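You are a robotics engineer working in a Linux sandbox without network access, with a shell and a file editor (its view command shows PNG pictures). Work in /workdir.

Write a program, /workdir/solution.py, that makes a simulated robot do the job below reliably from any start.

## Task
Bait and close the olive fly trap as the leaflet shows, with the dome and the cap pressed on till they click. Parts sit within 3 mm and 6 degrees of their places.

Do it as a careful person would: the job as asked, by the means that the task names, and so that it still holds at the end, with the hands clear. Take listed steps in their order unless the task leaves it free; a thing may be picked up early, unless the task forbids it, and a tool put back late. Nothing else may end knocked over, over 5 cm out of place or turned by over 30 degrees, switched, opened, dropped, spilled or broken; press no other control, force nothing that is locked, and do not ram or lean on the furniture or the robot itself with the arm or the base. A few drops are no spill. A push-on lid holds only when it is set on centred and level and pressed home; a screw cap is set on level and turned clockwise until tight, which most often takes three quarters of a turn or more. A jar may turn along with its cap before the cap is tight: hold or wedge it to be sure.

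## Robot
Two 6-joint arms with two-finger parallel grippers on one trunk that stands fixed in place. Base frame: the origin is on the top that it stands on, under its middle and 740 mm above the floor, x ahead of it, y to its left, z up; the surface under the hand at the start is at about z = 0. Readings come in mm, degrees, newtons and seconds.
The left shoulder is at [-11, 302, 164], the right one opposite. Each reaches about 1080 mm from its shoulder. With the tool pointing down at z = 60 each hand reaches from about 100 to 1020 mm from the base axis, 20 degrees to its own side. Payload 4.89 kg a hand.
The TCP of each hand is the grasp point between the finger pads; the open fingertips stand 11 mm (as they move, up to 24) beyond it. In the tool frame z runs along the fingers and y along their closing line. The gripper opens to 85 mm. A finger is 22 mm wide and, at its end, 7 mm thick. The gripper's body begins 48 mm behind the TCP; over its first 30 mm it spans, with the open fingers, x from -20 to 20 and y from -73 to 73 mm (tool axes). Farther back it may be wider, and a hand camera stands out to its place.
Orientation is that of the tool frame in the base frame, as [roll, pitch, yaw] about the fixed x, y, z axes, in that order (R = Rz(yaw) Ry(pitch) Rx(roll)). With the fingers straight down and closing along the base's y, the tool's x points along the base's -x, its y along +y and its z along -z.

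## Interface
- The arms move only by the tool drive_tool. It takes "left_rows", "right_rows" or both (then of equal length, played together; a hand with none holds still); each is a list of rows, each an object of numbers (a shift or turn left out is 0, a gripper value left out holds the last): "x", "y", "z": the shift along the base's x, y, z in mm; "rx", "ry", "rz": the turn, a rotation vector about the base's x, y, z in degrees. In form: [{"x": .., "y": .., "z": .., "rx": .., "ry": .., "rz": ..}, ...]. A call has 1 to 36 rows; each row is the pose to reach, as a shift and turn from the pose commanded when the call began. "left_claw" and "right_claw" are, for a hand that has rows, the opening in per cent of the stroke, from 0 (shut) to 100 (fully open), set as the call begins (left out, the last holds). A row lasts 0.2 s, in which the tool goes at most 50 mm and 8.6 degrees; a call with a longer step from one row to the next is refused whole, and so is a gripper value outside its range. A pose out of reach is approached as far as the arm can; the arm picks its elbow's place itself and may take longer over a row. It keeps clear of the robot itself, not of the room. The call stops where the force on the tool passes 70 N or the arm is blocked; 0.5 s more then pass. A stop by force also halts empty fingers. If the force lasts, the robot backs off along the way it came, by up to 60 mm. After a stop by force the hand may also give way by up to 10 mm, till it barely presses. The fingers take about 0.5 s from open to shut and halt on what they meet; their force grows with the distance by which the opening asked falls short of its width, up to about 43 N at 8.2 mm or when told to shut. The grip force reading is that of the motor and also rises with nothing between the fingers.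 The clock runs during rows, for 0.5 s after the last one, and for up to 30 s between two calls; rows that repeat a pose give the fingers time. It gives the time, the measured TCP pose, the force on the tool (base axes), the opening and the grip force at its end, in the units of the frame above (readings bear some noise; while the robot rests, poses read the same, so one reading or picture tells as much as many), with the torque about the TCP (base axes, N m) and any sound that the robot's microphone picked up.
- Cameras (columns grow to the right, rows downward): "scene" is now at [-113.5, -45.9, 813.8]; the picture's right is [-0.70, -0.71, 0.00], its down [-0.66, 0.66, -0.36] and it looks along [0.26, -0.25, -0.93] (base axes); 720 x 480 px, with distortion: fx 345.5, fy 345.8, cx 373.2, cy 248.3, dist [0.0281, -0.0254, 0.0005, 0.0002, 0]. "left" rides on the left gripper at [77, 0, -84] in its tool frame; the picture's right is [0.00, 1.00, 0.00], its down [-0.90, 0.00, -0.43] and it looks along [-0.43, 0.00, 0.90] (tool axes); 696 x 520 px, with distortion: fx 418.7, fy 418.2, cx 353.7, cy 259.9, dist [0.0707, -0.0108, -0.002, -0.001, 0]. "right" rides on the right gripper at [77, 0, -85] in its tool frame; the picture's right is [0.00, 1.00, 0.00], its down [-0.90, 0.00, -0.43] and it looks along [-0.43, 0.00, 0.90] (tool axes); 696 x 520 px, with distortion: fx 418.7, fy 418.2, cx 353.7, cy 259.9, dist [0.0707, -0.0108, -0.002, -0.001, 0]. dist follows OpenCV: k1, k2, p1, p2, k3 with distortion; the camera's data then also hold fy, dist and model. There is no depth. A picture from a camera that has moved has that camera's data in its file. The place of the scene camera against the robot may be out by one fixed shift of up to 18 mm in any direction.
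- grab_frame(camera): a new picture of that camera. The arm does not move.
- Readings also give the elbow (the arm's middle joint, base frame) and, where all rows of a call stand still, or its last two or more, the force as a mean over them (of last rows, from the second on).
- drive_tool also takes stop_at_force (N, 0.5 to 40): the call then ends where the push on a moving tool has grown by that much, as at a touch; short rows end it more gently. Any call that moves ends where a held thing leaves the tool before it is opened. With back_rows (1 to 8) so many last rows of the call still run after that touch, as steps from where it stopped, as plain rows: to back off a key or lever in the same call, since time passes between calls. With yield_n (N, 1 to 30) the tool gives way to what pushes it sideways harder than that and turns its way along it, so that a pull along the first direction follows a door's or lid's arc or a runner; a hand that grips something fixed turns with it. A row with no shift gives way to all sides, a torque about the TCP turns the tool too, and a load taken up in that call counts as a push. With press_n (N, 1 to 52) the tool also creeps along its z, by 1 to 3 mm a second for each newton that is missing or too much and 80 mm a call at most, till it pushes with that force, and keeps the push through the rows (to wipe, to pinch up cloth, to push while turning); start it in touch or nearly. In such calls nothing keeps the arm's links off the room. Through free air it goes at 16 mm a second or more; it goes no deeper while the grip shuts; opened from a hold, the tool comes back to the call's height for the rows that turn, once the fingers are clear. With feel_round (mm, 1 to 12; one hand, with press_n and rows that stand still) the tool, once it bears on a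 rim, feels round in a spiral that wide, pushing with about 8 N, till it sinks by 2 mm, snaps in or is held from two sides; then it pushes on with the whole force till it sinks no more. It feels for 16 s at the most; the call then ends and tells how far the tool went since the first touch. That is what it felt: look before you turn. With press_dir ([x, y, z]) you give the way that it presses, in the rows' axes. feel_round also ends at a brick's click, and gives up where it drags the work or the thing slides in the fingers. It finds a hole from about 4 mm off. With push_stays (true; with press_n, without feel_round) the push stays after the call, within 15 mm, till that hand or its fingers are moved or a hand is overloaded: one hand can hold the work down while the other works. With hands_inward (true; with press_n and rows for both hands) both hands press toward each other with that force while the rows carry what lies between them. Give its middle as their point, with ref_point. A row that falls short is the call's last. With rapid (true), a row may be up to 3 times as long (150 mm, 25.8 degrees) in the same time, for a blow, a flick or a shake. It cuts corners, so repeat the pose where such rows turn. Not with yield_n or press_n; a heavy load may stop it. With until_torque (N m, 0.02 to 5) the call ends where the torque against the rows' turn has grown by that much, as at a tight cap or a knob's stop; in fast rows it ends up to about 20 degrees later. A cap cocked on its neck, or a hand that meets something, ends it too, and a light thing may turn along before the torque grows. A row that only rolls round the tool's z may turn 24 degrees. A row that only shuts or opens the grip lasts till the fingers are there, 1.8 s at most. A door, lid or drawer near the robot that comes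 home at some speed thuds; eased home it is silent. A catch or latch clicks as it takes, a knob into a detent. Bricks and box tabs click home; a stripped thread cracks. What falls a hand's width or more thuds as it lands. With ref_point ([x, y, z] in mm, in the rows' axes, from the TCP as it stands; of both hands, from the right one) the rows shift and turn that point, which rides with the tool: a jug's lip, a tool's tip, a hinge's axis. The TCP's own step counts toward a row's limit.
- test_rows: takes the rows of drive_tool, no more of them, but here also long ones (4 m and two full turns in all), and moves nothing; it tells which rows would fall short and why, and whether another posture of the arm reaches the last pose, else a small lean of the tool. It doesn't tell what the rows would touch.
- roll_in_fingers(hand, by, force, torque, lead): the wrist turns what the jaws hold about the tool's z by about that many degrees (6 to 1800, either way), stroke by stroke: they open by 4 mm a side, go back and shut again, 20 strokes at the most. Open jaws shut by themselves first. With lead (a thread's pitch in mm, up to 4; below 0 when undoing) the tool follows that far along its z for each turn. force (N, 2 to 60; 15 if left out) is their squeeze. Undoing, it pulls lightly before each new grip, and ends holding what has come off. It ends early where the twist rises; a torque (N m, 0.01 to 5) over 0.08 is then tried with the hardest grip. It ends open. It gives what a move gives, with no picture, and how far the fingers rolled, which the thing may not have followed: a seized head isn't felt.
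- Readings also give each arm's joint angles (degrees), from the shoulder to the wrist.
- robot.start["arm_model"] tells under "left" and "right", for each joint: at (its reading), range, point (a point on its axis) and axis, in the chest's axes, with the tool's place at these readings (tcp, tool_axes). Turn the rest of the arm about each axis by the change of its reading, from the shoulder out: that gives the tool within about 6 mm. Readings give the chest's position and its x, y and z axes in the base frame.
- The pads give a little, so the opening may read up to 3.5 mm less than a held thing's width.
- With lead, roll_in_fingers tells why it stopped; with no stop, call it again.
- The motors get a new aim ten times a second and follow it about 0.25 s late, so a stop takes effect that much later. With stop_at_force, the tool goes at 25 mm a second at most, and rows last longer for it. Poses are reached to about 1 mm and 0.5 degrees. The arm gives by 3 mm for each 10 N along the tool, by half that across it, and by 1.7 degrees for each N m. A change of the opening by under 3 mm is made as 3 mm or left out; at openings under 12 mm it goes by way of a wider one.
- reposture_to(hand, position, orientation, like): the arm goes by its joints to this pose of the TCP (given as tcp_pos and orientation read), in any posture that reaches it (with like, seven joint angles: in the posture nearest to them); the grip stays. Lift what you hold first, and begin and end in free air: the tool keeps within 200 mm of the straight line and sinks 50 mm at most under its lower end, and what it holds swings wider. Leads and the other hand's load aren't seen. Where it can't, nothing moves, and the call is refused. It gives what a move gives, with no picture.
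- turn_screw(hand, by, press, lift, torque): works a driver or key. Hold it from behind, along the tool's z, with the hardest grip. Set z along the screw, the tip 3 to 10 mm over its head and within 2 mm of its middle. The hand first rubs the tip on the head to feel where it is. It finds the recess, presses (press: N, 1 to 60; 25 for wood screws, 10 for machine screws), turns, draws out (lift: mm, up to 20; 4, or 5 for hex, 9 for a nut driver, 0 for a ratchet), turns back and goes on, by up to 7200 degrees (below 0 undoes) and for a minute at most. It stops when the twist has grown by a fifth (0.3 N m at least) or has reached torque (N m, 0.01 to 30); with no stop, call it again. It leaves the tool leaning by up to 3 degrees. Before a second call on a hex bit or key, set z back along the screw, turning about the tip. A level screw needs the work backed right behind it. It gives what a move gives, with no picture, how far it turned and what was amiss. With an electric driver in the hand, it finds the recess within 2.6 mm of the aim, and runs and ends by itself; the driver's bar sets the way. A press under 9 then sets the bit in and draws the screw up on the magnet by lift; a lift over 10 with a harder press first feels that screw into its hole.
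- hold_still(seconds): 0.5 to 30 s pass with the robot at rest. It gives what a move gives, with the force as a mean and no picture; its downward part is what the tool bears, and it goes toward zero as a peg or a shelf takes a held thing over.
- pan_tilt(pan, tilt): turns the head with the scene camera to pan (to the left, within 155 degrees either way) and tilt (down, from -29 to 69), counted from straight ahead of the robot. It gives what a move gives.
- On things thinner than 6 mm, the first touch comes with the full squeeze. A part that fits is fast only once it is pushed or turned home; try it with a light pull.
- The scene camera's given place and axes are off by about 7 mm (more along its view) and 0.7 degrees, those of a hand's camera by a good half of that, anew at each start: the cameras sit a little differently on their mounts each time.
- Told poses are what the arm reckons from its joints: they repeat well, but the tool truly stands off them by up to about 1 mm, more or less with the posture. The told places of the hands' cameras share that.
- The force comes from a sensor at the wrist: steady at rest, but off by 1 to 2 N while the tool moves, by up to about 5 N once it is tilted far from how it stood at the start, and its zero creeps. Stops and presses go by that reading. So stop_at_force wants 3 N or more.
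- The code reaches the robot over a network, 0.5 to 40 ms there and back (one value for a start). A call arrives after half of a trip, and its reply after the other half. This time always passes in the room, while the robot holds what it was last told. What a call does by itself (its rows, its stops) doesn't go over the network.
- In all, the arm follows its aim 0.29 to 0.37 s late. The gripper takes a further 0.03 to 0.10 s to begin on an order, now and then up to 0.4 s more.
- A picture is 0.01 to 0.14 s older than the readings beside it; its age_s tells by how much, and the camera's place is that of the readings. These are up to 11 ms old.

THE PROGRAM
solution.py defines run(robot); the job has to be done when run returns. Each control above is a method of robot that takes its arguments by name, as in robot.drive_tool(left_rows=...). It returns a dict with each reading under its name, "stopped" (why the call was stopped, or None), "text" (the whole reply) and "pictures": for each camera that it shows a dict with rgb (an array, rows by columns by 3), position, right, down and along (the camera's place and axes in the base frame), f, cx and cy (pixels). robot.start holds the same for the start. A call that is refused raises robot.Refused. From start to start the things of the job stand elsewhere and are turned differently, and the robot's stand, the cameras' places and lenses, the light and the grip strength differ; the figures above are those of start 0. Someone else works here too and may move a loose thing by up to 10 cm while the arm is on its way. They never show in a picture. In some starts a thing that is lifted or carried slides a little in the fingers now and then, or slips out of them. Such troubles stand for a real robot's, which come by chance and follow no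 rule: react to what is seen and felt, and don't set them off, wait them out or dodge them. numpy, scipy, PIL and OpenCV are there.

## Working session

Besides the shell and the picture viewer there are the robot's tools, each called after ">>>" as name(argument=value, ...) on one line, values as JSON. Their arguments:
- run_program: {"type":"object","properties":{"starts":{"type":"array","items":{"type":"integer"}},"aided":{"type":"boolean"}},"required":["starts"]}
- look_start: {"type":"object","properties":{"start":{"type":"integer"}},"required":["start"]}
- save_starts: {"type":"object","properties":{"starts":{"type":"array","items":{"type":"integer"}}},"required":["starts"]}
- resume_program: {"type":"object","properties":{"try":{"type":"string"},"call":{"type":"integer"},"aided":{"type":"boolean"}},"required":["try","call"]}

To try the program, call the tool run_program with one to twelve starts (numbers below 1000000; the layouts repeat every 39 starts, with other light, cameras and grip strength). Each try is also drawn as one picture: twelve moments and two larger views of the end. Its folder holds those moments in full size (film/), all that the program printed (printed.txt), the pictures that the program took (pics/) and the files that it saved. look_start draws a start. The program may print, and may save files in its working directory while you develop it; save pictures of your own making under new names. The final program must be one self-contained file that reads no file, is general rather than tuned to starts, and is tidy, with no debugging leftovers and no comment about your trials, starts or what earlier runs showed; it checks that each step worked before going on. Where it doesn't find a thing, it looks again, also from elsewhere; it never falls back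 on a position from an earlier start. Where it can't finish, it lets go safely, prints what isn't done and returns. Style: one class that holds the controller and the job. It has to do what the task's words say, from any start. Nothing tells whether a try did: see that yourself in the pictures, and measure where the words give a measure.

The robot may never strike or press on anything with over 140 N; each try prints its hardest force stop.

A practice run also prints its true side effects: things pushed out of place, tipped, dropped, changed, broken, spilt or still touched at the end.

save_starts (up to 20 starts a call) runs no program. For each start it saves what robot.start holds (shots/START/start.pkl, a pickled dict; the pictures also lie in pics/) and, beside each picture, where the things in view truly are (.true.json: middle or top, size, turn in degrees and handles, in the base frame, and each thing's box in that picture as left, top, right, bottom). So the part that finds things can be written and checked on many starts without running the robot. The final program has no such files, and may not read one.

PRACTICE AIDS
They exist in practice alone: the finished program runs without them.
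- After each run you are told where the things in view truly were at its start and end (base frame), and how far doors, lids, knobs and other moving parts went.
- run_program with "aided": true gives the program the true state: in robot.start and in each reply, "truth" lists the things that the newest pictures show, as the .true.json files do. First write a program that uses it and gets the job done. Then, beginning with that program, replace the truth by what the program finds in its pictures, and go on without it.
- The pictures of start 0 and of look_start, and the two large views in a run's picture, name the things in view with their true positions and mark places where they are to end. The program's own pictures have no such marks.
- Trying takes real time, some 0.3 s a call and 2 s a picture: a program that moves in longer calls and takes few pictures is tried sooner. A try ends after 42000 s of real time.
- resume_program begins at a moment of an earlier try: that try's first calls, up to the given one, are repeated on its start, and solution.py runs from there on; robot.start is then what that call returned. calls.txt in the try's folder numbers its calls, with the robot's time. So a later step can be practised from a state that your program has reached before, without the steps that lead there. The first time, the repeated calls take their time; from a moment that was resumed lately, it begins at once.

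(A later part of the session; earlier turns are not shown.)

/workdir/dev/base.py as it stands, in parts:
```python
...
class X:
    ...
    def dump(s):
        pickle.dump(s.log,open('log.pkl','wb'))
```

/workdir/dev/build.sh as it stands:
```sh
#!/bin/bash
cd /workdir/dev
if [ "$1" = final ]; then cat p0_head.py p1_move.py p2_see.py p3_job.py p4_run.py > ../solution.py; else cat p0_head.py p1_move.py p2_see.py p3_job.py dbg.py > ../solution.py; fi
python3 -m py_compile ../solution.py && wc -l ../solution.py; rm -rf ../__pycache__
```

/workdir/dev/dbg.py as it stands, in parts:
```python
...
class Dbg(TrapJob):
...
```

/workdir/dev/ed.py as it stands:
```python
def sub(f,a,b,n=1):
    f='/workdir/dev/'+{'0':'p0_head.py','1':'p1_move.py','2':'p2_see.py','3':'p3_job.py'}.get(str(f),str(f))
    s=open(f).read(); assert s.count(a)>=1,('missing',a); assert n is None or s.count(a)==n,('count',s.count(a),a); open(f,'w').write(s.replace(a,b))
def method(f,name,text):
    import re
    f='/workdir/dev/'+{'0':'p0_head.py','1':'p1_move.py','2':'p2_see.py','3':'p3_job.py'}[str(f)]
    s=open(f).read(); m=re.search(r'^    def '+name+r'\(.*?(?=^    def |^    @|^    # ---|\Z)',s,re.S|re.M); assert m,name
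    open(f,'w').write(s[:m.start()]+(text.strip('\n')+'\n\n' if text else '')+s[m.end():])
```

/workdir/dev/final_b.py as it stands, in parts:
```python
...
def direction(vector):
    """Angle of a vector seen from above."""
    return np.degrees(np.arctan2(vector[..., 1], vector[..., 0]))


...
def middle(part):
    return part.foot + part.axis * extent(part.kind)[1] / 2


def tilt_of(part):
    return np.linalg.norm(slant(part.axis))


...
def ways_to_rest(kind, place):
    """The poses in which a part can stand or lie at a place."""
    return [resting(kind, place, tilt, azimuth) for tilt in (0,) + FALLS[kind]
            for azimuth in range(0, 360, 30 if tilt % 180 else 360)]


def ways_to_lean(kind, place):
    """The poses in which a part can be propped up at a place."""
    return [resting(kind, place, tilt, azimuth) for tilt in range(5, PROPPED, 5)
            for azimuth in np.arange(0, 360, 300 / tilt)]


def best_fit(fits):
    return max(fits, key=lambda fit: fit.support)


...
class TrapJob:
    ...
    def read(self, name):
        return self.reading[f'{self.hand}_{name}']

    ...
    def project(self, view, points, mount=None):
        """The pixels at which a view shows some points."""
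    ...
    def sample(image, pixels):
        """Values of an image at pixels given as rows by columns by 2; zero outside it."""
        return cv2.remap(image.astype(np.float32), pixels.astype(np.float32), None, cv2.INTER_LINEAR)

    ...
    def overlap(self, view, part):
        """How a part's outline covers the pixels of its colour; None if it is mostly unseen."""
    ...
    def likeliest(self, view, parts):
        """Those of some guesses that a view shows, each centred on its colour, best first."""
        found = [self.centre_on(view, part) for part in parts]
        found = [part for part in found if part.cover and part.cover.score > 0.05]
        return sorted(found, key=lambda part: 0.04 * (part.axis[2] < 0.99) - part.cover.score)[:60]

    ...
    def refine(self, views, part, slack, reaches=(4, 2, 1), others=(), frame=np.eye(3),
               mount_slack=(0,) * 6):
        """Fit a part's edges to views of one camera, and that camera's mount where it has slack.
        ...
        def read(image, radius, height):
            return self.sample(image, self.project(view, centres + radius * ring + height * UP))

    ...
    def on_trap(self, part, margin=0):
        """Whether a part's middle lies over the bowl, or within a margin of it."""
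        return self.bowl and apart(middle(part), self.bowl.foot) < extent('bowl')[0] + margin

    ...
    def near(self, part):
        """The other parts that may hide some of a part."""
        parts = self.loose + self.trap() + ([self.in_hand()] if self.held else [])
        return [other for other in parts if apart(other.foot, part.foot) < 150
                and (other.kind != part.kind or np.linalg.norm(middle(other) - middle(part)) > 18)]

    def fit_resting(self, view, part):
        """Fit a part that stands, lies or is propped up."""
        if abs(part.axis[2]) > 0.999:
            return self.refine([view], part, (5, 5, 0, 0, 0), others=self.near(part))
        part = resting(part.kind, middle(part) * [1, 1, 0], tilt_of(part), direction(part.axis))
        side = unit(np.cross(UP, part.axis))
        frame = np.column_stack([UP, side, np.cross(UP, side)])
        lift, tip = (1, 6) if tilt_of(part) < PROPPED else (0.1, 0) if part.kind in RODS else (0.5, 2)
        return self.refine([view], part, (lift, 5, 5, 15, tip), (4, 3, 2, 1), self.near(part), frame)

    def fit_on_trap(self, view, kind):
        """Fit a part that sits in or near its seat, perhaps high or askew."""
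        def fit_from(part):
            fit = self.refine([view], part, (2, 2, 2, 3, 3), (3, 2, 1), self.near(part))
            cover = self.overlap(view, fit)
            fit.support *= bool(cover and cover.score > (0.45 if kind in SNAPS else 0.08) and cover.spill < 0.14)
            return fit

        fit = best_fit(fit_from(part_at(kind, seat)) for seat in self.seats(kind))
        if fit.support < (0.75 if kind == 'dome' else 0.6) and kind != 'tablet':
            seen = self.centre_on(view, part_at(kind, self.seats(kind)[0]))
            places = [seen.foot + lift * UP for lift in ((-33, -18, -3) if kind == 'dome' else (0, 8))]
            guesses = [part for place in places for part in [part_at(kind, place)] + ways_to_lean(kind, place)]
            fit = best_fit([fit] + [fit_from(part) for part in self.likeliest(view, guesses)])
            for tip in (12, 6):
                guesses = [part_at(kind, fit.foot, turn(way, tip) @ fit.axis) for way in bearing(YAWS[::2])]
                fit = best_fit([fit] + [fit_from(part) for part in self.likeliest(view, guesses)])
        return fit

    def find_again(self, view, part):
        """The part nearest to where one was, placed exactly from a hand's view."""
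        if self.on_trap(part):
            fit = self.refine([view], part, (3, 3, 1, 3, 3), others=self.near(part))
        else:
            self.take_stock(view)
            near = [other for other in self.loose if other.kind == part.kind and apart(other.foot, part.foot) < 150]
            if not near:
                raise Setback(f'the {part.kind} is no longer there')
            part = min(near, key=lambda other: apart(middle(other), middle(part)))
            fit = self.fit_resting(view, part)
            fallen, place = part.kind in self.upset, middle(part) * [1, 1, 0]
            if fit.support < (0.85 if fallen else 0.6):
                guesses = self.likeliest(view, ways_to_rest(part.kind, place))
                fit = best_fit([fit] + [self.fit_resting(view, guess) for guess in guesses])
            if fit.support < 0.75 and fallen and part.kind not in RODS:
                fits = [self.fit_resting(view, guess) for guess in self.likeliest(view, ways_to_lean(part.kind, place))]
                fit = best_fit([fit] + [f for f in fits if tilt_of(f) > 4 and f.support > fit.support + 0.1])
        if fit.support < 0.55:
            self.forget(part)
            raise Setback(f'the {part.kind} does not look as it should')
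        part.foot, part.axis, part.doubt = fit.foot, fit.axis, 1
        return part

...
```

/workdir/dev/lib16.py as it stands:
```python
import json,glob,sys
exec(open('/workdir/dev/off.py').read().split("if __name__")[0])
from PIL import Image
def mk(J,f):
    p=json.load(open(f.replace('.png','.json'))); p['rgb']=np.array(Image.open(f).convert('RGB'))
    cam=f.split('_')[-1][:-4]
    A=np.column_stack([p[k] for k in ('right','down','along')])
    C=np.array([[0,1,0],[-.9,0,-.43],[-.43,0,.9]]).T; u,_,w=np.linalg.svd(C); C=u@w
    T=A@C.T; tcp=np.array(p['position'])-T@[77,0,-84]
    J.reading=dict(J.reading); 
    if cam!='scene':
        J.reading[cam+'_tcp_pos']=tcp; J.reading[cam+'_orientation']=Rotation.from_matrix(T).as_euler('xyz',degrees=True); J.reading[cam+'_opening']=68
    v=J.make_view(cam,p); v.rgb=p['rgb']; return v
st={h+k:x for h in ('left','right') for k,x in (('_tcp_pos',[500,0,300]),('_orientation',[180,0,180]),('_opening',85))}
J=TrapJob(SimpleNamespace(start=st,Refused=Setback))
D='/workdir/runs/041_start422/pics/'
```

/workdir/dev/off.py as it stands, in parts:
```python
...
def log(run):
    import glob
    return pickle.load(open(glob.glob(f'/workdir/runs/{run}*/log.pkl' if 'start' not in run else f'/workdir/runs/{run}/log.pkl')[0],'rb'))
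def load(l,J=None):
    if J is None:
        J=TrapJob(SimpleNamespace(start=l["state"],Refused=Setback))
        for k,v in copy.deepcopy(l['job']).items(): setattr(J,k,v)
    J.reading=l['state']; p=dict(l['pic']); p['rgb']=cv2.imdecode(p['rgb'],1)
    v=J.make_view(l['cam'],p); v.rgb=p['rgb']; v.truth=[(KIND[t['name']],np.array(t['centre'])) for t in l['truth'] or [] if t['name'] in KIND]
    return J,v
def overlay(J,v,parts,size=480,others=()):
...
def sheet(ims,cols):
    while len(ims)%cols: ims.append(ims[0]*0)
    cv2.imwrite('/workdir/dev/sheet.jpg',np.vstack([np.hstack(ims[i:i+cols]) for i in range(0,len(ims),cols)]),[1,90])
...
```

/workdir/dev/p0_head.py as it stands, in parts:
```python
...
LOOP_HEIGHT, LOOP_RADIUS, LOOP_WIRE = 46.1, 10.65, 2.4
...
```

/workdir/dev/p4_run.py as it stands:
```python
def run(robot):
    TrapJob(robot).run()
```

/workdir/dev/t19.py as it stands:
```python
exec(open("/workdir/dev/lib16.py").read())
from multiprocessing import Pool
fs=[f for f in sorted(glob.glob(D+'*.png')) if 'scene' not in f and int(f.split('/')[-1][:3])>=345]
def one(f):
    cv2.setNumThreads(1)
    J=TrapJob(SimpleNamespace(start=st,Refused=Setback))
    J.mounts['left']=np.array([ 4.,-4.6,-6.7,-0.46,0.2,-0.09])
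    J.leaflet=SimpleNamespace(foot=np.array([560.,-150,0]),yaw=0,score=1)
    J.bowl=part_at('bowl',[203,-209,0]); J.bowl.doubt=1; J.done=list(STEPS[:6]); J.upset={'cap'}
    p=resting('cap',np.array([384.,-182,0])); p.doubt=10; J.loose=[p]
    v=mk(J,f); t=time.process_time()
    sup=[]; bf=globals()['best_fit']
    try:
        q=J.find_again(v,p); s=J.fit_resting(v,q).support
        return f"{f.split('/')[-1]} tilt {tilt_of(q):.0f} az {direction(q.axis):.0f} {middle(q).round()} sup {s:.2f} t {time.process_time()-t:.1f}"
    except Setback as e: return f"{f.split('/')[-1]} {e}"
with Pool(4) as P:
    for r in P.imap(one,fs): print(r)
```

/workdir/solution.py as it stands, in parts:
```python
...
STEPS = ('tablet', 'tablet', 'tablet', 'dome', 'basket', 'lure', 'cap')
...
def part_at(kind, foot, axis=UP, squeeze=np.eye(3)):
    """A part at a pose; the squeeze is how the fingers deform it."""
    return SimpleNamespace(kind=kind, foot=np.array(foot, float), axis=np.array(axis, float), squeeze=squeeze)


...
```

View /workdir/dev/sheet.jpg

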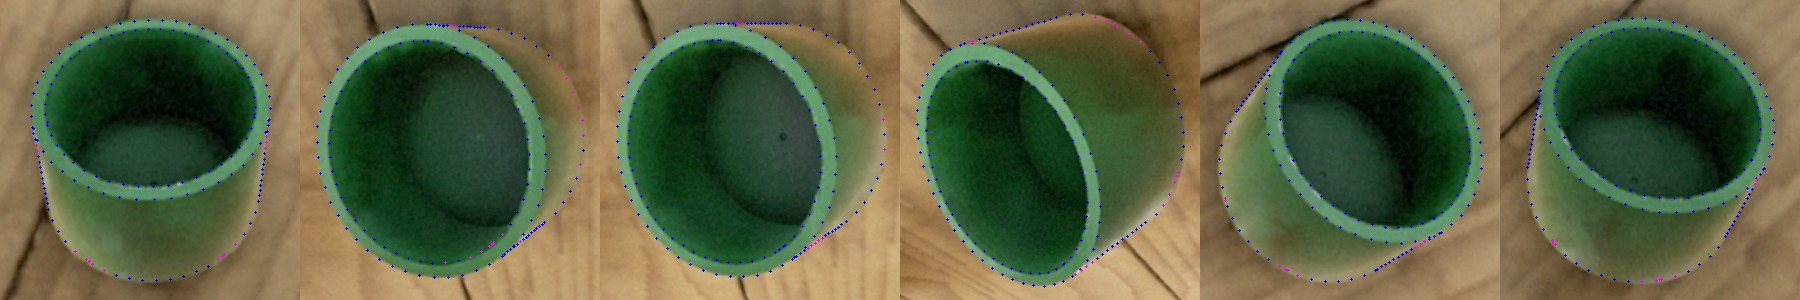

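```bash
cd /workdir; python3 - <<'E'
import sys; sys.path.insert(0,'dev')
from ed import *
sub(3,'''    def fit_on_trap(self, view, kind):''','''    def fit_guesses(self, view, guesses):
        """Fit guesses at how a part rests; those that the most edges bear out get a second round."""
        fits = [self.fit_resting(view, guess) for guess in self.likeliest(view, guesses)]
        return fits + [self.fit_resting(view, fit) for fit in sorted(fits, key=lambda fit: -fit.borne_out)[:6]]

    def fit_on_trap(self, view, kind):''')
sub(3,'''                guesses = self.likeliest(view, ways_to_rest(part.kind, place))
                fit = best_fit([fit] + [self.fit_resting(view, guess) for guess in guesses])
''','''                fit = best_fit([fit] + self.fit_guesses(view, ways_to_rest(part.kind, place)))
''')
sub(3,'''                fits = [self.fit_resting(view, guess) for guess in self.likeliest(view, ways_to_lean(part.kind, place))]
''','''                fits = self.fit_guesses(view, ways_to_lean(part.kind, place))
''')
E
python3 dev/t19.py | awk '$3<125 || $3>137 || $(NF-2)<0.85'
cat > dev/t21.py <<'E'
import glob,sys,re
exec(open('/workdir/dev/off.py').read().split("if __name__")[0])
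from multiprocessing import Pool
OLD={}; exec(compile(open('/workdir/dev/final_b.py').read(),'old','exec'),OLD)
def one(f):
    cv2.setNumThreads(1); out=[]
    try: L=pickle.load(open(f,'rb'))
    except Exception: return out
    for i,l in enumerate(L):
        j=l.get('job') or {}
        if l['cam']=='scene' or not j.get('upset') or j.get('held') or not j['mounts'][l['cam']].any() or not j.get('leaflet'): continue
        for k,p in enumerate(j['loose']):
            if p.kind not in j['upset'] or not hasattr(p,'squeeze') or np.linalg.norm(middle(p)-l['pic']['position'])>290: continue
            J,v=load(l); q=J.loose[k]
            if J.on_trap(q) or not J.overlap(v,q): continue
            res=[]
            for C in (OLD['TrapJob'],TrapJob):
                J=C(SimpleNamespace(start=l['state'],Refused=Setback))
                for kk,x in copy.deepcopy(l['job']).items(): setattr(J,kk,x)
                J,v=load(l,J)
                try:
                    q=J.find_again(v,J.loose[k]); res.append((round(tilt_of(q)),round(direction(q.axis)),middle(q).round().astype(int).tolist(),round(float(J.fit_resting(v,q).support),2)))
                except Exception as e: res.append((str(e)[:30],))
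            out.append((f.split('/')[-2],i,p.kind,*res))
    return out
fs=[f for f in sorted(glob.glob('/workdir/runs/*/log.pkl')) if int(f.split('/')[-2][:3])>=25]
with Pool(2) as P:
    for r in P.imap(one,fs):
        for x in r: print(*x,flush=True)
E
timeout 420 python3 dev/t21.py > /tmp/t21.txt; wc -l /tmp/t21.txt; grep -v -E 'tablet|lure' /tmp/t21.txt | cut -c1-150
```

```text
287 /tmp/t21.txt
025_start0 45 dome (0, 0, [284, -376, 48], 0.92) (0, 0, [284, -376, 48], 0.92)
025_start0 46 dome (0, 0, [285, -376, 48], 0.83) (0, 0, [285, -376, 48], 0.83)
025_start0 54 basket (0, 0, [211, 27, 19], 0.9) (0, 0, [211, 27, 19], 0.9)
025_start0 55 basket (0, 0, [210, 27, 19], 0.9) (0, 0, [210, 27, 19], 0.9)
025_start0 78 cap (0, 0, [323, -189, 20], 0.99) (0, 0, [323, -189, 20], 0.99)
025_start0 79 cap (0, 0, [323, -189, 20], 0.95) (0, 0, [323, -189, 20], 0.95)
025_start26 70 dome (0, 0, [402, -214, 48], 0.89) (0, 0, [402, -214, 48], 0.89)
025_start26 71 dome (0, 0, [402, -214, 48], 0.84) (0, 0, [402, -214, 48], 0.84)
025_start26 75 dome (0, 0, [410, -202, 48], 0.9) (0, 0, [410, -202, 48], 0.9)
025_start26 76 dome (0, 0, [410, -202, 48], 0.86) (0, 0, [410, -202, 48], 0.86)
025_start26 84 basket (78, 103, [372, -126, 18], 0.95) (78, 103, [372, -126, 18], 0.95)
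025_start26 85 basket (78, 103, [372, -126, 18], 0.94) (78, 103, [372, -126, 18], 0.94)
025_start26 88 basket (0, 0, [311, -60, 19], 0.81) (0, 0, [311, -60, 19], 0.81)
025_start26 89 basket (0, 0, [310, -59, 19], 0.85) (0, 0, [310, -59, 19], 0.85)
025_start26 112 cap (36, 37, [420, -323, 31], 0.88) (137, -138, [416, -326, 28], 0.85)
025_start26 116 cap (41, 39, [420, -323, 31], 0.88) (137, -138, [416, -326, 28], 0.85)
025_start26 117 cap (42, 45, [419, -323, 30], 0.7) (138, -138, [416, -326, 28], 0.9)
025_start26 121 cap (138, -138, [416, -326, 28], 0.76) (137, -138, [416, -326, 28], 0.86)
025_start26 122 cap (39, 41, [418, -325, 32], 0.79) (138, -138, [416, -326, 28], 0.85)
025_start26 125 cap (90, -135, [373, -333, 26], 0.85) (90, -135, [373, -333, 26], 0.85)
025_start26 126 cap (89, -134, [374, -333, 26], 0.9) (89, -134, [374, -333, 26], 0.9)
025_start26 131 cap (0, 0, [219, 1, 20], 0.99) (0, 0, [219, 1, 20], 0.99)
025_start26 132 cap (0, 0, [220, 1, 20], 0.91) (0, 0, [220, 1, 20], 0.91)
025_start29 48 dome (0, 0, [339, -353, 48], 0.89) (0, 0, [339, -353, 48], 0.89)
025_start29 49 dome (0, 0, [338, -352, 48], 0.87) (0, 0, [338, -352, 48], 0.87)
025_start29 53 dome (0, 0, [330, -335, 48], 0.88) (0, 0, [330, -335, 48], 0.88)
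025_start29 54 dome (0, 0, [330, -335, 48], 0.88) (0, 0, [330, -335, 48], 0.88)
025_start29 62 basket (78, -141, [391, -174, 18], 0.97) (78, -141, [391, -174, 18], 0.97)
025_start29 63 basket (78, -141, [391, -174, 18], 0.93) (78, -141, [391, -174, 18], 0.93)
025_start29 66 basket (77, -136, [429, -241, 18], 0.94) (77, -136, [429, -241, 18], 0.94)
025_start29 67 basket (78, -135, [429, -240, 18], 0.91) (78, -135, [429, -240, 18], 0.91)
025_start29 70 basket (0, 0, [401, -300, 19], 0.85) (0, 0, [401, -300, 19], 0.84)
025_start29 71 basket (0, 0, [401, -300, 19], 0.9) (0, 0, [401, -300, 19], 0.9)
025_start29 94 cap (90, 133, [582, -581, 26], 0.85) (90, 133, [582, -581, 26], 0.85)
025_start29 98 cap (89, -48, [585, -585, 26], 0.83) (89, -48, [585, -585, 26], 0.83)
025_start29 99 cap (93, -42, [583, -583, 26], 0.65) (90, 132, [582, -581, 27], 0.89)
025_start29 104 cap (90, -112, [485, -277, 26], 0.91) (90, -112, [485, -277, 26], 0.91)
025_start29 108 cap (90, -112, [485, -277, 26], 0.91) (90, -112, [485, -277, 26], 0.91)
025_start29 109 cap (89, -112, [485, -277, 26], 0.91) (89, -112, [485, -277, 26], 0.91)
025_start29 113 cap (90, -111, [483, -229, 26], 0.82) (90, 71, [485, -225, 26], 0.91)
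025_start29 117 cap (91, -111, [483, -229, 26], 0.76) (90, 71, [485, -225, 27], 0.88)
025_start29 118 cap (91, -109, [483, -231, 26], 0.77) (89, 71, [485, -225, 27], 0.85)
025_start30 50 dome (23, -69, [389, -249, 69], 0.93) (23, -69, [389, -249, 69], 0.93)
025_start30 54 dome (23, -69, [389, -249, 70], 0.93) (23, -69, [389, -249, 70], 0.93)
025_start30 58 dome (23, -69, [389, -249, 70], 0.94) (23, -69, [389, -249, 70], 0.94)
025_start30 62 dome (23, -69, [389, -249, 70], 0.93) (23, -69, [389, -249, 70], 0.93)
025_start30 66 dome (23, -69, [389, -249, 70], 0.93) (23, -69, [389, -249, 70], 0.93)
025_start30 70 dome (23, -69, [389, -249, 70], 0.93) (23, -69, [389, -249, 70], 0.93)
025_start30 74 dome (23, -69, [389, -249, 70], 0.95) (23, -69, [389, -249, 70], 0.95)
025_start30 78 dome (23, -69, [389, -249, 70], 0.94) (23, -69, [389, -249, 70], 0.94)
025_start30 82 dome (23, -70, [389, -249, 68], 0.93) (23, -69, [389, -249, 70], 0.93)
025_start30 86 dome (23, -69, [389, -249, 70], 0.93) (23, -69, [389, -249, 70], 0.93)
025_start30 90 dome (23, -70, [389, -249, 68], 0.93) (23, -70, [389, -249, 69], 0.93)
025_start30 94 dome (23, -69, [389, -249, 70], 0.94) (23, -69, [389, -249, 70], 0.94)
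025_start35 42 dome (0, 0, [474, -378, 48], 0.9) (0, 0, [474, -378, 48], 0.9)
025_start35 43 dome (0, 0, [474, -378, 48], 0.83) (0, 0, [474, -378, 48], 0.83)
025_start35 51 basket (180, 0, [84, -6, 19], 0.92) (180, 0, [84, -6, 19], 0.92)
025_start35 55 basket (180, 0, [85, -6, 19], 0.86) (180, 0, [85, -6, 19], 0.86)
025_start35 56 basket (180, 0, [85, -5, 19], 0.74) (180, 0, [85, -5, 19], 0.74)
025_start35 59 basket (77, 146, [120, 142, 18], 0.83) (77, 146, [120, 142, 18], 0.83)
025_start35 63 basket (76, 146, [119, 141, 18], 0.84) (75, 146, [119, 141, 18], 0.85)
025_start35 67 basket (75, 146, [119, 142, 18], 0.86) (75, 146, [119, 142, 19], 0.87)
025_start35 71 basket (75, 146, [119, 142, 19], 0.81) (75, 146, [119, 142, 19], 0.81)
025_start35 75 basket (75, 146, [119, 142, 19], 0.85) (75, 146, [119, 142, 19], 0.85)
025_start35 79 basket (75, 146, [119, 142, 19], 0.86) (75, 146, [119, 142, 19], 0.86)
025_start35 83 basket (75, 146, [119, 141, 19], 0.85) (75, 146, [119, 141, 19], 0.83)
025_start35 84 basket (78, 146, [119, 141, 18], 0.92) (78, 146, [119, 141, 18], 0.92)
025_start35 87 basket (78, 162, [131, 155, 18], 0.95) (78, 162, [131, 155, 18], 0.95)
025_start35 88 basket (78, 162, [131, 155, 18], 0.92) (78, 162, [131, 155, 18], 0.92)
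025_start35 91 basket (78, 167, [129, 146, 18], 0.96) (78, 167, [129, 146, 18], 0.96)
025_start35 92 basket (78, 167, [129, 146, 18], 0.95) (78, 167, [129, 146, 18], 0.95)
025_start35 95 basket (78, 175, [129, 154, 18], 0.94) (78, 175, [129, 154, 18], 0.94)
025_start35 99 basket (78, 175, [129, 154, 18], 0.97) (78, 175, [129, 154, 18], 0.97)
025_start35 100 basket (78, 176, [129, 154, 18], 0.89) (78, 176, [129, 154, 18], 0.89)
025_start35 103 basket (78, -175, [130, 141, 18], 0.95) (78, -175, [130, 141, 18], 0.95)
025_start35 107 basket (78, -175, [130, 141, 18], 0.97) (78, -175, [130, 141, 18], 0.97)
025_start35 108 basket (78, -174, [130, 141, 18], 0.95) (78, -174, [130, 141, 18], 0.95)
025_start35 111 basket (0, 0, [130, 151, 19], 0.85) (0, 0, [130, 151, 19], 0.85)
025_start35 112 basket (0, 0, [130, 151, 19], 0.91) (0, 0, [130, 151, 19], 0.91)
028_start303 42 dome (0, 0, [313, -331, 48], 0.87) (0, 0, [313, -331, 48], 0.87)
028_start303 43 dome (0, 0, [313, -330, 48], 0.69) (0, 0, [313, -330, 48], 0.69)
028_start303 51 dome (24, -82, [368, -249, 71], 0.94) (24, -82, [368, -249, 71], 0.94)
028_start303 52 dome (24, -83, [368, -249, 71], 0.85) (24, -83, [368, -249, 71], 0.85)
028_start303 60 basket (180, 0, [199, -282, 19], 0.87) (180, 0, [199, -282, 19], 0.87)
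028_start303 61 basket (180, 0, [200, -283, 19], 0.75) (180, 0, [200, -283, 19], 0.75)
028_start303 64 basket (78, 14, [162, -150, 18], 0.92) (78, 14, [162, -150, 18], 0.92)
028_start303 65 basket (78, 14, [163, -151, 18], 0.89) (78, 14, [163, -151, 18], 0.89)
028_start303 68 basket (0, 0, [189, -121, 19], 0.78) (0, 0, [189, -121, 19], 0.78)
028_start303 69 basket (0, 0, [190, -120, 19], 0.84) (0, 0, [190, -120, 19], 0.84)
028_start303 92 cap (0, 0, [407, -455, 20], 0.95) (0, 0, [407, -455, 20], 0.95)
028_start303 93 cap (0, 0, [407, -455, 20], 0.89) (0, 0, [407, -455, 20], 0.89)
028_start308 50 dome (0, 0, [435, -363, 48], 0.87) (0, 0, [435, -363, 48], 0.87)
028_start308 51 dome (0, 0, [435, -363, 48], 0.81) (0, 0, [435, -363, 48], 0.81)
028_start308 59 basket (80, 76, [146, -50, 18], 0.88) (80, 76, [146, -50, 18], 0.88)
028_start308 60 basket (78, 77, [147, -50, 19], 0.97) (78, 77, [147, -50, 19], 0.97)
028_start308 63 basket (0, 0, [131, 150, 19], 0.79) (0, 0, [131, 150, 19], 0.78)
028_start308 64 basket (0, 0, [131, 150, 19], 0.86) (0, 0, [131, 150, 19], 0.86)
028_start308 87 cap (0, 0, [418, -218, 20], 0.99) (0, 0, [418, -218, 20], 0.99)
028_start308 88 cap (0, 0, [418, -218, 20], 0.98) (0, 0, [418, -218, 20], 0.98)
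028_start314 41 dome (0, 0, [293, -210, 48], 0.86) (0, 0, [293, -210, 48], 0.86)
028_start314 42 dome (0, 0, [238, -165, 48], 0.87) (0, 0, [238, -165, 48], 0.87)
028_start314 43 dome (0, 0, [238, -165, 48], 0.8) (0, 0, [238, -165, 48], 0.8)
028_start314 56 basket (78, -97, [247, -126, 18], 0.87) (78, -97, [247, -126, 18], 0.87)
028_start314 57 basket (78, -97, [248, -126, 18], 0.94) (78, -97, [248, -126, 18], 0.94)
028_start314 60 basket (0, 0, [250, -151, 19], 0.77) (0, 0, [250, -151, 19], 0.77)
028_start314 61 basket (0, 0, [250, -151, 19], 0.86) (0, 0, [250, -151, 19], 0.86)
028_start314 88 cap (0, 0, [202, -248, 20], 0.95) (0, 0, [202, -248, 20], 0.95)
028_start314 89 cap (0, 0, [202, -248, 20], 0.96) (0, 0, [202, -248, 20], 0.96)
028_start319 49 dome (0, 0, [294, -266, 48], 0.88) (0, 0, [294, -266, 48], 0.88)
028_start319 50 dome (0, 0, [295, -266, 48], 0.82) (0, 0, [295, -266, 48], 0.82)
028_start319 58 basket (180, 0, [221, 37, 19], 0.83) (180, 0, [221, 37, 19], 0.83)
028_start319 62 basket (180, 0, [221, 37, 19], 0.85) (180, 0, [221, 37, 19], 0.85)
028_start319 63 basket (180, 0, [222, 36, 19], 0.91) (180, 0, [222, 36, 19], 0.91)
028_start319 66 basket (77, -31, [249, 28, 18], 0.91) (77, -31, [249, 28, 18], 0.91)
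028_start319 67 basket (78, -31, [250, 28, 18], 0.95) (78, -31, [250, 28, 18], 0.95)
028_start319 70 basket (0, 0, [280, 0, 19], 0.8) (0, 0, [280, 0, 19], 0.8)
028_start319 71 basket (0, 0, [280, 0, 19], 0.88) (0, 0, [280, 0, 19], 0.88)
028_start319 94 cap (0, 0, [452, -403, 20], 0.98) (0, 0, [452, -403, 20], 0.98)
028_start319 95 cap (0, 0, [452, -403, 20], 0.94) (0, 0, [452, -403, 20], 0.94)
028_start327 46 dome (0, 0, [265, -249, 48], 0.88) (0, 0, [265, -249, 48], 0.88)
028_start327 47 dome (0, 0, [265, -250, 48], 0.76) (0, 0, [265, -250, 48], 0.76)
028_start327 56 basket (180, 0, [3, -87, 19], 0.95) (180, 0, [3, -87, 19], 0.95)
028_start327 59 basket (78, -168, [159, -176, 18], 0.99) (78, -168, [159, -176, 18], 0.99)
028_start327 60 basket (77, -168, [159, -176, 18], 0.96) (77, -168, [159, -176, 18], 0.96)
028_start327 63 basket (0, 0, [130, -180, 19], 0.85) (0, 0, [130, -180, 19], 0.85)
028_start327 64 basket (0, 0, [130, -180, 19], 0.92) (0, 0, [130, -180, 19], 0.92)
028_start327 87 cap (0, 0, [567, -395, 20], 0.86) (0, 0, [567, -395, 20], 0.86)
028_start327 88 cap (0, 0, [567, -394, 20], 0.91) (0, 0, [567, -394, 20], 0.91)
```

```bash
cd /workdir; cat > dev/t22.py <<'E'
exec(open('/workdir/dev/off.py').read().split("if __name__")[0])
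ims=[]
for run,idx in (('025_start26',(112,117,125)),('025_start29',(94,98,99,109,113,117,118))):
    L=log(run)
    for i in idx:
        J,v=load(L[i]); p=[p for p in J.loose if p.kind=='cap'][0]
        q=J.find_again(v,p); 
        fits=sorted(J.fit_guesses(v,ways_to_rest('cap',middle(q)*[1,1,0])),key=lambda f:-f.support)
        print(run,i,round(tilt_of(q)),round(direction(q.axis)),'|',[(round(tilt_of(f)),round(direction(f.axis)),float(round(f.support,2)),int(f.borne_out)) for f in fits[:6]])
        im=overlay(J,v,[q],340); cv2.putText(im,f'{run[-2:]}:{i}',(5,16),0,.5,(255,255,0),2); ims.append(im)
sheet(ims,5)
E
python3 dev/t22.py
```

```text
025_start26 112 137 -138 | [(137, -138, 0.8, 124), (137, -137, 0.78, 121), (89, -127, 0.7, 57), (134, -141, 0.64, 99), (132, 64, 0.56, 84), (0, 0, 0.55, 45)]
025_start26 117 138 -138 | [(138, -138, 0.9, 136), (138, -138, 0.86, 130), (137, -140, 0.68, 102), (89, 152, 0.54, 45), (0, 0, 0.54, 44), (137, -131, 0.54, 81)]
025_start26 125 90 -135 | [(90, -135, 0.85, 74), (90, -135, 0.85, 74), (90, -134, 0.85, 74), (90, -134, 0.84, 73), (90, 45, 0.82, 126), (90, 45, 0.82, 126)]
025_start29 94 90 133 | [(90, 133, 0.87, 74), (90, 132, 0.85, 74), (90, 133, 0.85, 74), (90, 133, 0.85, 72), (89, -48, 0.81, 72), (89, -48, 0.78, 69)]
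025_start29 98 89 -48 | [(90, 132, 0.86, 73), (89, -48, 0.86, 78), (90, 132, 0.85, 72), (90, 132, 0.85, 72), (90, 133, 0.84, 70), (88, -48, 0.83, 74)]
025_start29 99 90 132 | [(90, 132, 0.89, 134), (93, -42, 0.71, 60), (92, -51, 0.61, 53), (134, 145, 0.52, 80), (90, 128, 0.51, 77), (134, 141, 0.49, 73)]
025_start29 109 89 -112 | [(89, -112, 0.91, 75), (89, -112, 0.91, 75), (88, 68, 0.59, 89), (89, 68, 0.52, 79), (134, 83, 0.48, 69), (132, 57, 0.47, 65)]
025_start29 113 90 71 | [(90, 71, 0.92, 141), (90, 71, 0.92, 140), (90, 70, 0.85, 130), (90, -111, 0.83, 85), (90, -111, 0.82, 84), (91, -106, 0.62, 51)]
025_start29 117 90 71 | [(90, 71, 0.89, 136), (90, 71, 0.88, 135), (90, 71, 0.86, 131), (91, -111, 0.77, 63), (91, -107, 0.72, 59), (130, -113, 0.56, 85)]
025_start29 118 89 71 | [(89, 71, 0.82, 124), (91, -109, 0.78, 64), (91, -109, 0.78, 64), (87, 70, 0.61, 92), (131, 37, 0.5, 74), (89, 0, 0.48, 72)]
```

View /workdir/dev/sheet.jpg

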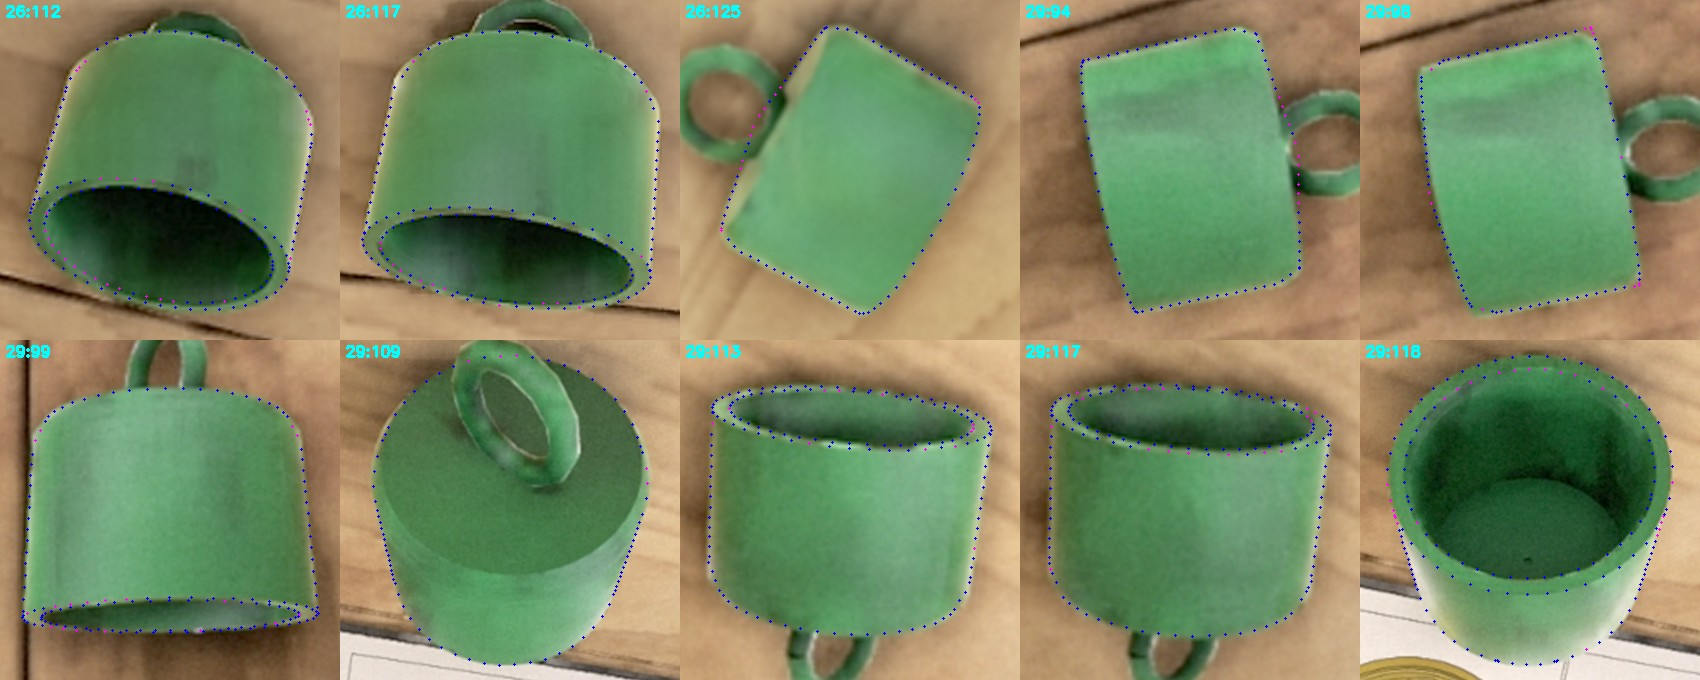

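```bash
cd /workdir; python3 - <<'E'
import sys; sys.path.insert(0,'dev')
from ed import *
sub(3,'''        return self.refine([view], part, (lift, 5, 5, 15, tip), (4, 3, 2, 1), self.near(part), frame)
''','''        fit = self.refine([view], part, (lift, 5, 5, 15, tip), (4, 3, 2, 1), self.near(part), frame)
        if part.kind == 'cap':
            # From the side the cap's ends look alike, so bare wood where its loop should be counts against a fit.
            crown = fit.foot + np.outer(LOOP_HEIGHT + LOOP_RADIUS + np.array([-1.5, 0, 1.5]), fit.axis)
            fit.support -= 0.2 * self.sample(view.masks['wood'] * view.open, self.project(view, crown[None])).min()
        return fit
''')
E
python3 dev/t22.py; python3 dev/t19.py | awk '$3<125 || $3>137 || $(NF-2)<0.85'; cat dev/inj.sh; cat dev/ev.sh
```

```text
025_start26 112 137 -138 | [(137, -138, 0.8, 124), (137, -137, 0.78, 121), (134, -141, 0.64, 99), (132, 64, 0.56, 84), (0, 0, 0.55, 45), (132, 36, 0.54, 84)]
025_start26 117 138 -138 | [(138, -138, 0.9, 136), (138, -138, 0.86, 130), (137, -140, 0.68, 102), (0, 0, 0.54, 44), (137, -131, 0.54, 81), (135, 95, 0.5, 74)]
025_start26 125 90 -135 | [(90, -135, 0.85, 74), (90, -135, 0.85, 74), (90, -134, 0.85, 74), (90, -134, 0.84, 73), (90, 45, 0.62, 126), (90, 45, 0.62, 126)]
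025_start29 94 90 133 | [(90, 133, 0.87, 74), (90, 132, 0.85, 74), (90, 133, 0.85, 74), (90, 133, 0.85, 72), (89, -48, 0.61, 72), (89, -48, 0.58, 69)]
025_start29 98 90 132 | [(90, 132, 0.86, 73), (90, 132, 0.85, 72), (90, 132, 0.85, 72), (90, 133, 0.84, 70), (89, -48, 0.66, 78), (88, -48, 0.63, 74)]
025_start29 99 90 132 | [(90, 132, 0.89, 134), (134, 145, 0.52, 80), (90, 128, 0.51, 77), (93, -42, 0.51, 60), (134, 141, 0.49, 73), (0, 0, 0.46, 36)]
025_start29 109 89 -112 | [(89, -112, 0.91, 75), (89, -112, 0.91, 75), (88, 68, 0.59, 89), (89, 68, 0.52, 79), (134, 83, 0.48, 69), (132, 57, 0.47, 65)]
025_start29 113 90 71 | [(90, 71, 0.92, 141), (90, 71, 0.92, 140), (90, 70, 0.85, 130), (90, -111, 0.63, 85), (90, -111, 0.62, 84), (0, 0, 0.59, 46)]
025_start29 117 90 71 | [(90, 71, 0.89, 136), (90, 71, 0.88, 135), (90, 71, 0.86, 131), (91, -111, 0.57, 63), (0, 0, 0.54, 44), (130, 177, 0.52, 80)]
025_start29 118 89 71 | [(89, 71, 0.82, 124), (91, -109, 0.78, 64), (91, -109, 0.78, 64), (87, 70, 0.61, 92), (131, 37, 0.5, 74), (129, 43, 0.48, 69)]
#!/bin/bash
# inj.sh "[('tablet','early'),...]"
cd /workdir/dev; ./build.sh; sed -i "s/^INJECT=.*/INJECT=$1/" ../solution.py; grep ^INJECT ../solution.py
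#!/bin/bash
# ev.sh run from-pattern lines: compact event view
awk -v p="$2" '$0~p{f=1} f' /workdir/runs/$1/dbg.txt | grep -vE "${4:-^   stock|^LOOK|^   fit|^  #}" | grep -vE "^ !! advance|^ADVANCE|^MAKE_ROOM" | head -$3 | cut -c1-${5:-170}
```

```bash
cd /workdir; dev/build.sh; cat >> solution.py <<'E'
def run(robot):
    j=Dbg(robot)
    j.bowl=part_at('bowl',[203,-209,0]); j.bowl.doubt=3; j.done=list(STEPS[:6]); j.filled=[0,1,2]; j.cups=np.array([86.,206,326]); j.upset={'cap'}; j.hand='left'
    try: j.run()
    except Exception: traceback.print_exc(limit=-4)
    print('calls',j.calls,'fmax',round(j.fmax)); pickle.dump(j.log,open('log.pkl','wb'))
E
```

```text
1673 ../solution.py
```

>>> resume_program(try="041_start422", call=307, aided=true)

```text
start 422: the program ran to its end; ended at 685 s after 210 calls; force stops 0; side effects: none; picture: runs/042_start422/film.png
truly, at the start (base frame, mm): fly trap bowl middle [204.0, -210.0, 22.0], turned -65.0 degrees; bait tablet middle [297.0, 33.0, 11.0], turned -29.0 degrees; bait tablet middle [346.0, -25.0, 11.0], turned 146.0 degrees; bait tablet middle [178.0, 75.0, 11.0], turned -173.0 degrees; lure basket middle [379.0, -181.0, 19.0], turned -170.0 degrees; scent lure middle [319.0, -68.0, 22.0], turned -119.0 degrees; clear trap dome middle [268.0, -397.0, 48.0], turned -177.0 degrees; hanger cap middle [368.0, -563.0, 29.0], turned 13.0 degrees; leaflet middle [625.0, -150.0, 133.0], turned -90.0 degrees; taped carton of refills middle [630.0, -610.0, 55.0], turned -95.0 degrees; coil of garden wire middle [630.0, 200.0, 10.0], turned -90.0 degrees
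truly, at the end (base frame, mm): fly trap bowl middle [203.0, -209.0, 22.0], turned -65.0 degrees; bait tablet middle [239.0, -235.0, 15.0], turned -125.0 degrees; bait tablet middle [164.0, -228.0, 15.0], turned 81.0 degrees; bait tablet middle [206.0, -165.0, 15.0], turned -57.0 degrees; lure basket middle [203.0, -209.0, 118.0], turned -174.0 degrees; clear trap dome middle [203.0, -209.0, 82.0], turned -164.0 degrees; hanger cap middle [203.0, -209.0, 147.0], turned 114.0 degrees
Setback: the cap slipped out of the fingers.
Setback: the cap does not rest as it seemed to.
Setback: the cap does not rest as it seemed to.
Setback: the cap does not rest as it seemed to.
The trap is baited and closed.
calls 210 fmax 24
```

```bash
cd /workdir; dev/build.sh final; tail -4 solution.py; ls runs | tail -3; dev/ev.sh 042_start422 '.' 90
```

```text
1605 ../solution.py


def run(robot):
    TrapJob(robot).run()
041_start422
041_start423
042_start422
SURVEY right  #4
BRING right cap left #11
CALIBRATE right cap #11
   mount [1.12, -2.85, -2.3, -0.25, -0.1, -0.04] scene [ 26.9 -16.9   0. ] leaflet namespace(foot=array([ 517.9, -155.9,    0. ]), yaw=np.float64(1.0), score=np.float32(0
BRING right cap left #27
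PICK right cap cap #27
SET_DOWN right left #38
FIT_HELD right  #41
   held True cap [-21.1  -1.2   7.6] [  0.  -91.4] mid [ 401.3 -240.8   87.5]
LOWER right  #42
   -> lower 0.3699444773641005 push 8.9
BRING right cap left #51
PICK right cap cap #51
SET_DOWN right left #61
 !! set_down the cap slipped out of the fingers
 !! bring the cap slipped out of the fingers
STAND_BACK right #63
CALIBRATE left cap #73
   mount [3.97, -4.04, -8.6, -0.37, 0.21, 0.05] scene [ 26.9 -16.9   0. ] leaflet namespace(foot=array([ 517., -158.,    0.]), yaw=np.float64(2.0), score=np.float32(0.841
BRING left cap left #88
PICK right cap cap #90
 !! pick the cap does not rest as it seemed to
 !! bring the cap does not rest as it seemed to
STAND_BACK right #94
BRING right cap left #101
PICK right cap cap #101
 !! pick the cap does not rest as it seemed to
 !! bring the cap does not rest as it seemed to
STAND_BACK right #107
PICK left cap cap #117
 !! pick the cap does not rest as it seemed to
STAND_BACK left #120
BRING left cap left #127
PICK left cap cap #127
SET_DOWN left left #138
  VETO left hand would fall short: row 19, 20 (row 19: the arm would meet the other arm; short by 4.0 mm and 0.0 degrees; no clear posture reaches the last pose from here
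  VETO left hand would fall short: row 19, 20 (row 19: the arm would meet the other arm; short by 4.0 mm and 0.0 degrees; no clear posture reaches the last pose from here
  VETO left hand would fall short: row 19, 20 (row 19: the arm would meet the other arm; short by 4.0 mm and 0.0 degrees; no clear posture reaches the last pose from here
FIT_HELD left  #144
   held True cap [18.7 -0.7 -5.9] [  0.  123.8] mid [ 371.2 -297.6   88.5]
LOWER left  #145
   -> lower 3.032017080401559 push 2.8
BRING left cap left #152
PICK left cap cap #154
SET_DOWN left left #164
FIT_HELD left  #167
   held True cap [-18.9  -0.2  21.5] [  0.  -55.2] mid [ 369.9 -299.4   78.9]
LOWER left  #168
   -> lower 0.1818109913484669 push 4.4
PICK left cap cap #177
SEAT left #187
FIT_HELD left  #190
   held True cap [ 0.4 -0.1 29.3] [-0.   0.7] mid [ 202.1 -208.9  166.9]
LOWER left   #191
   -> lower 2.009408870981588 push 8.5
PRESS left #200
   -> press True push 22.2
```

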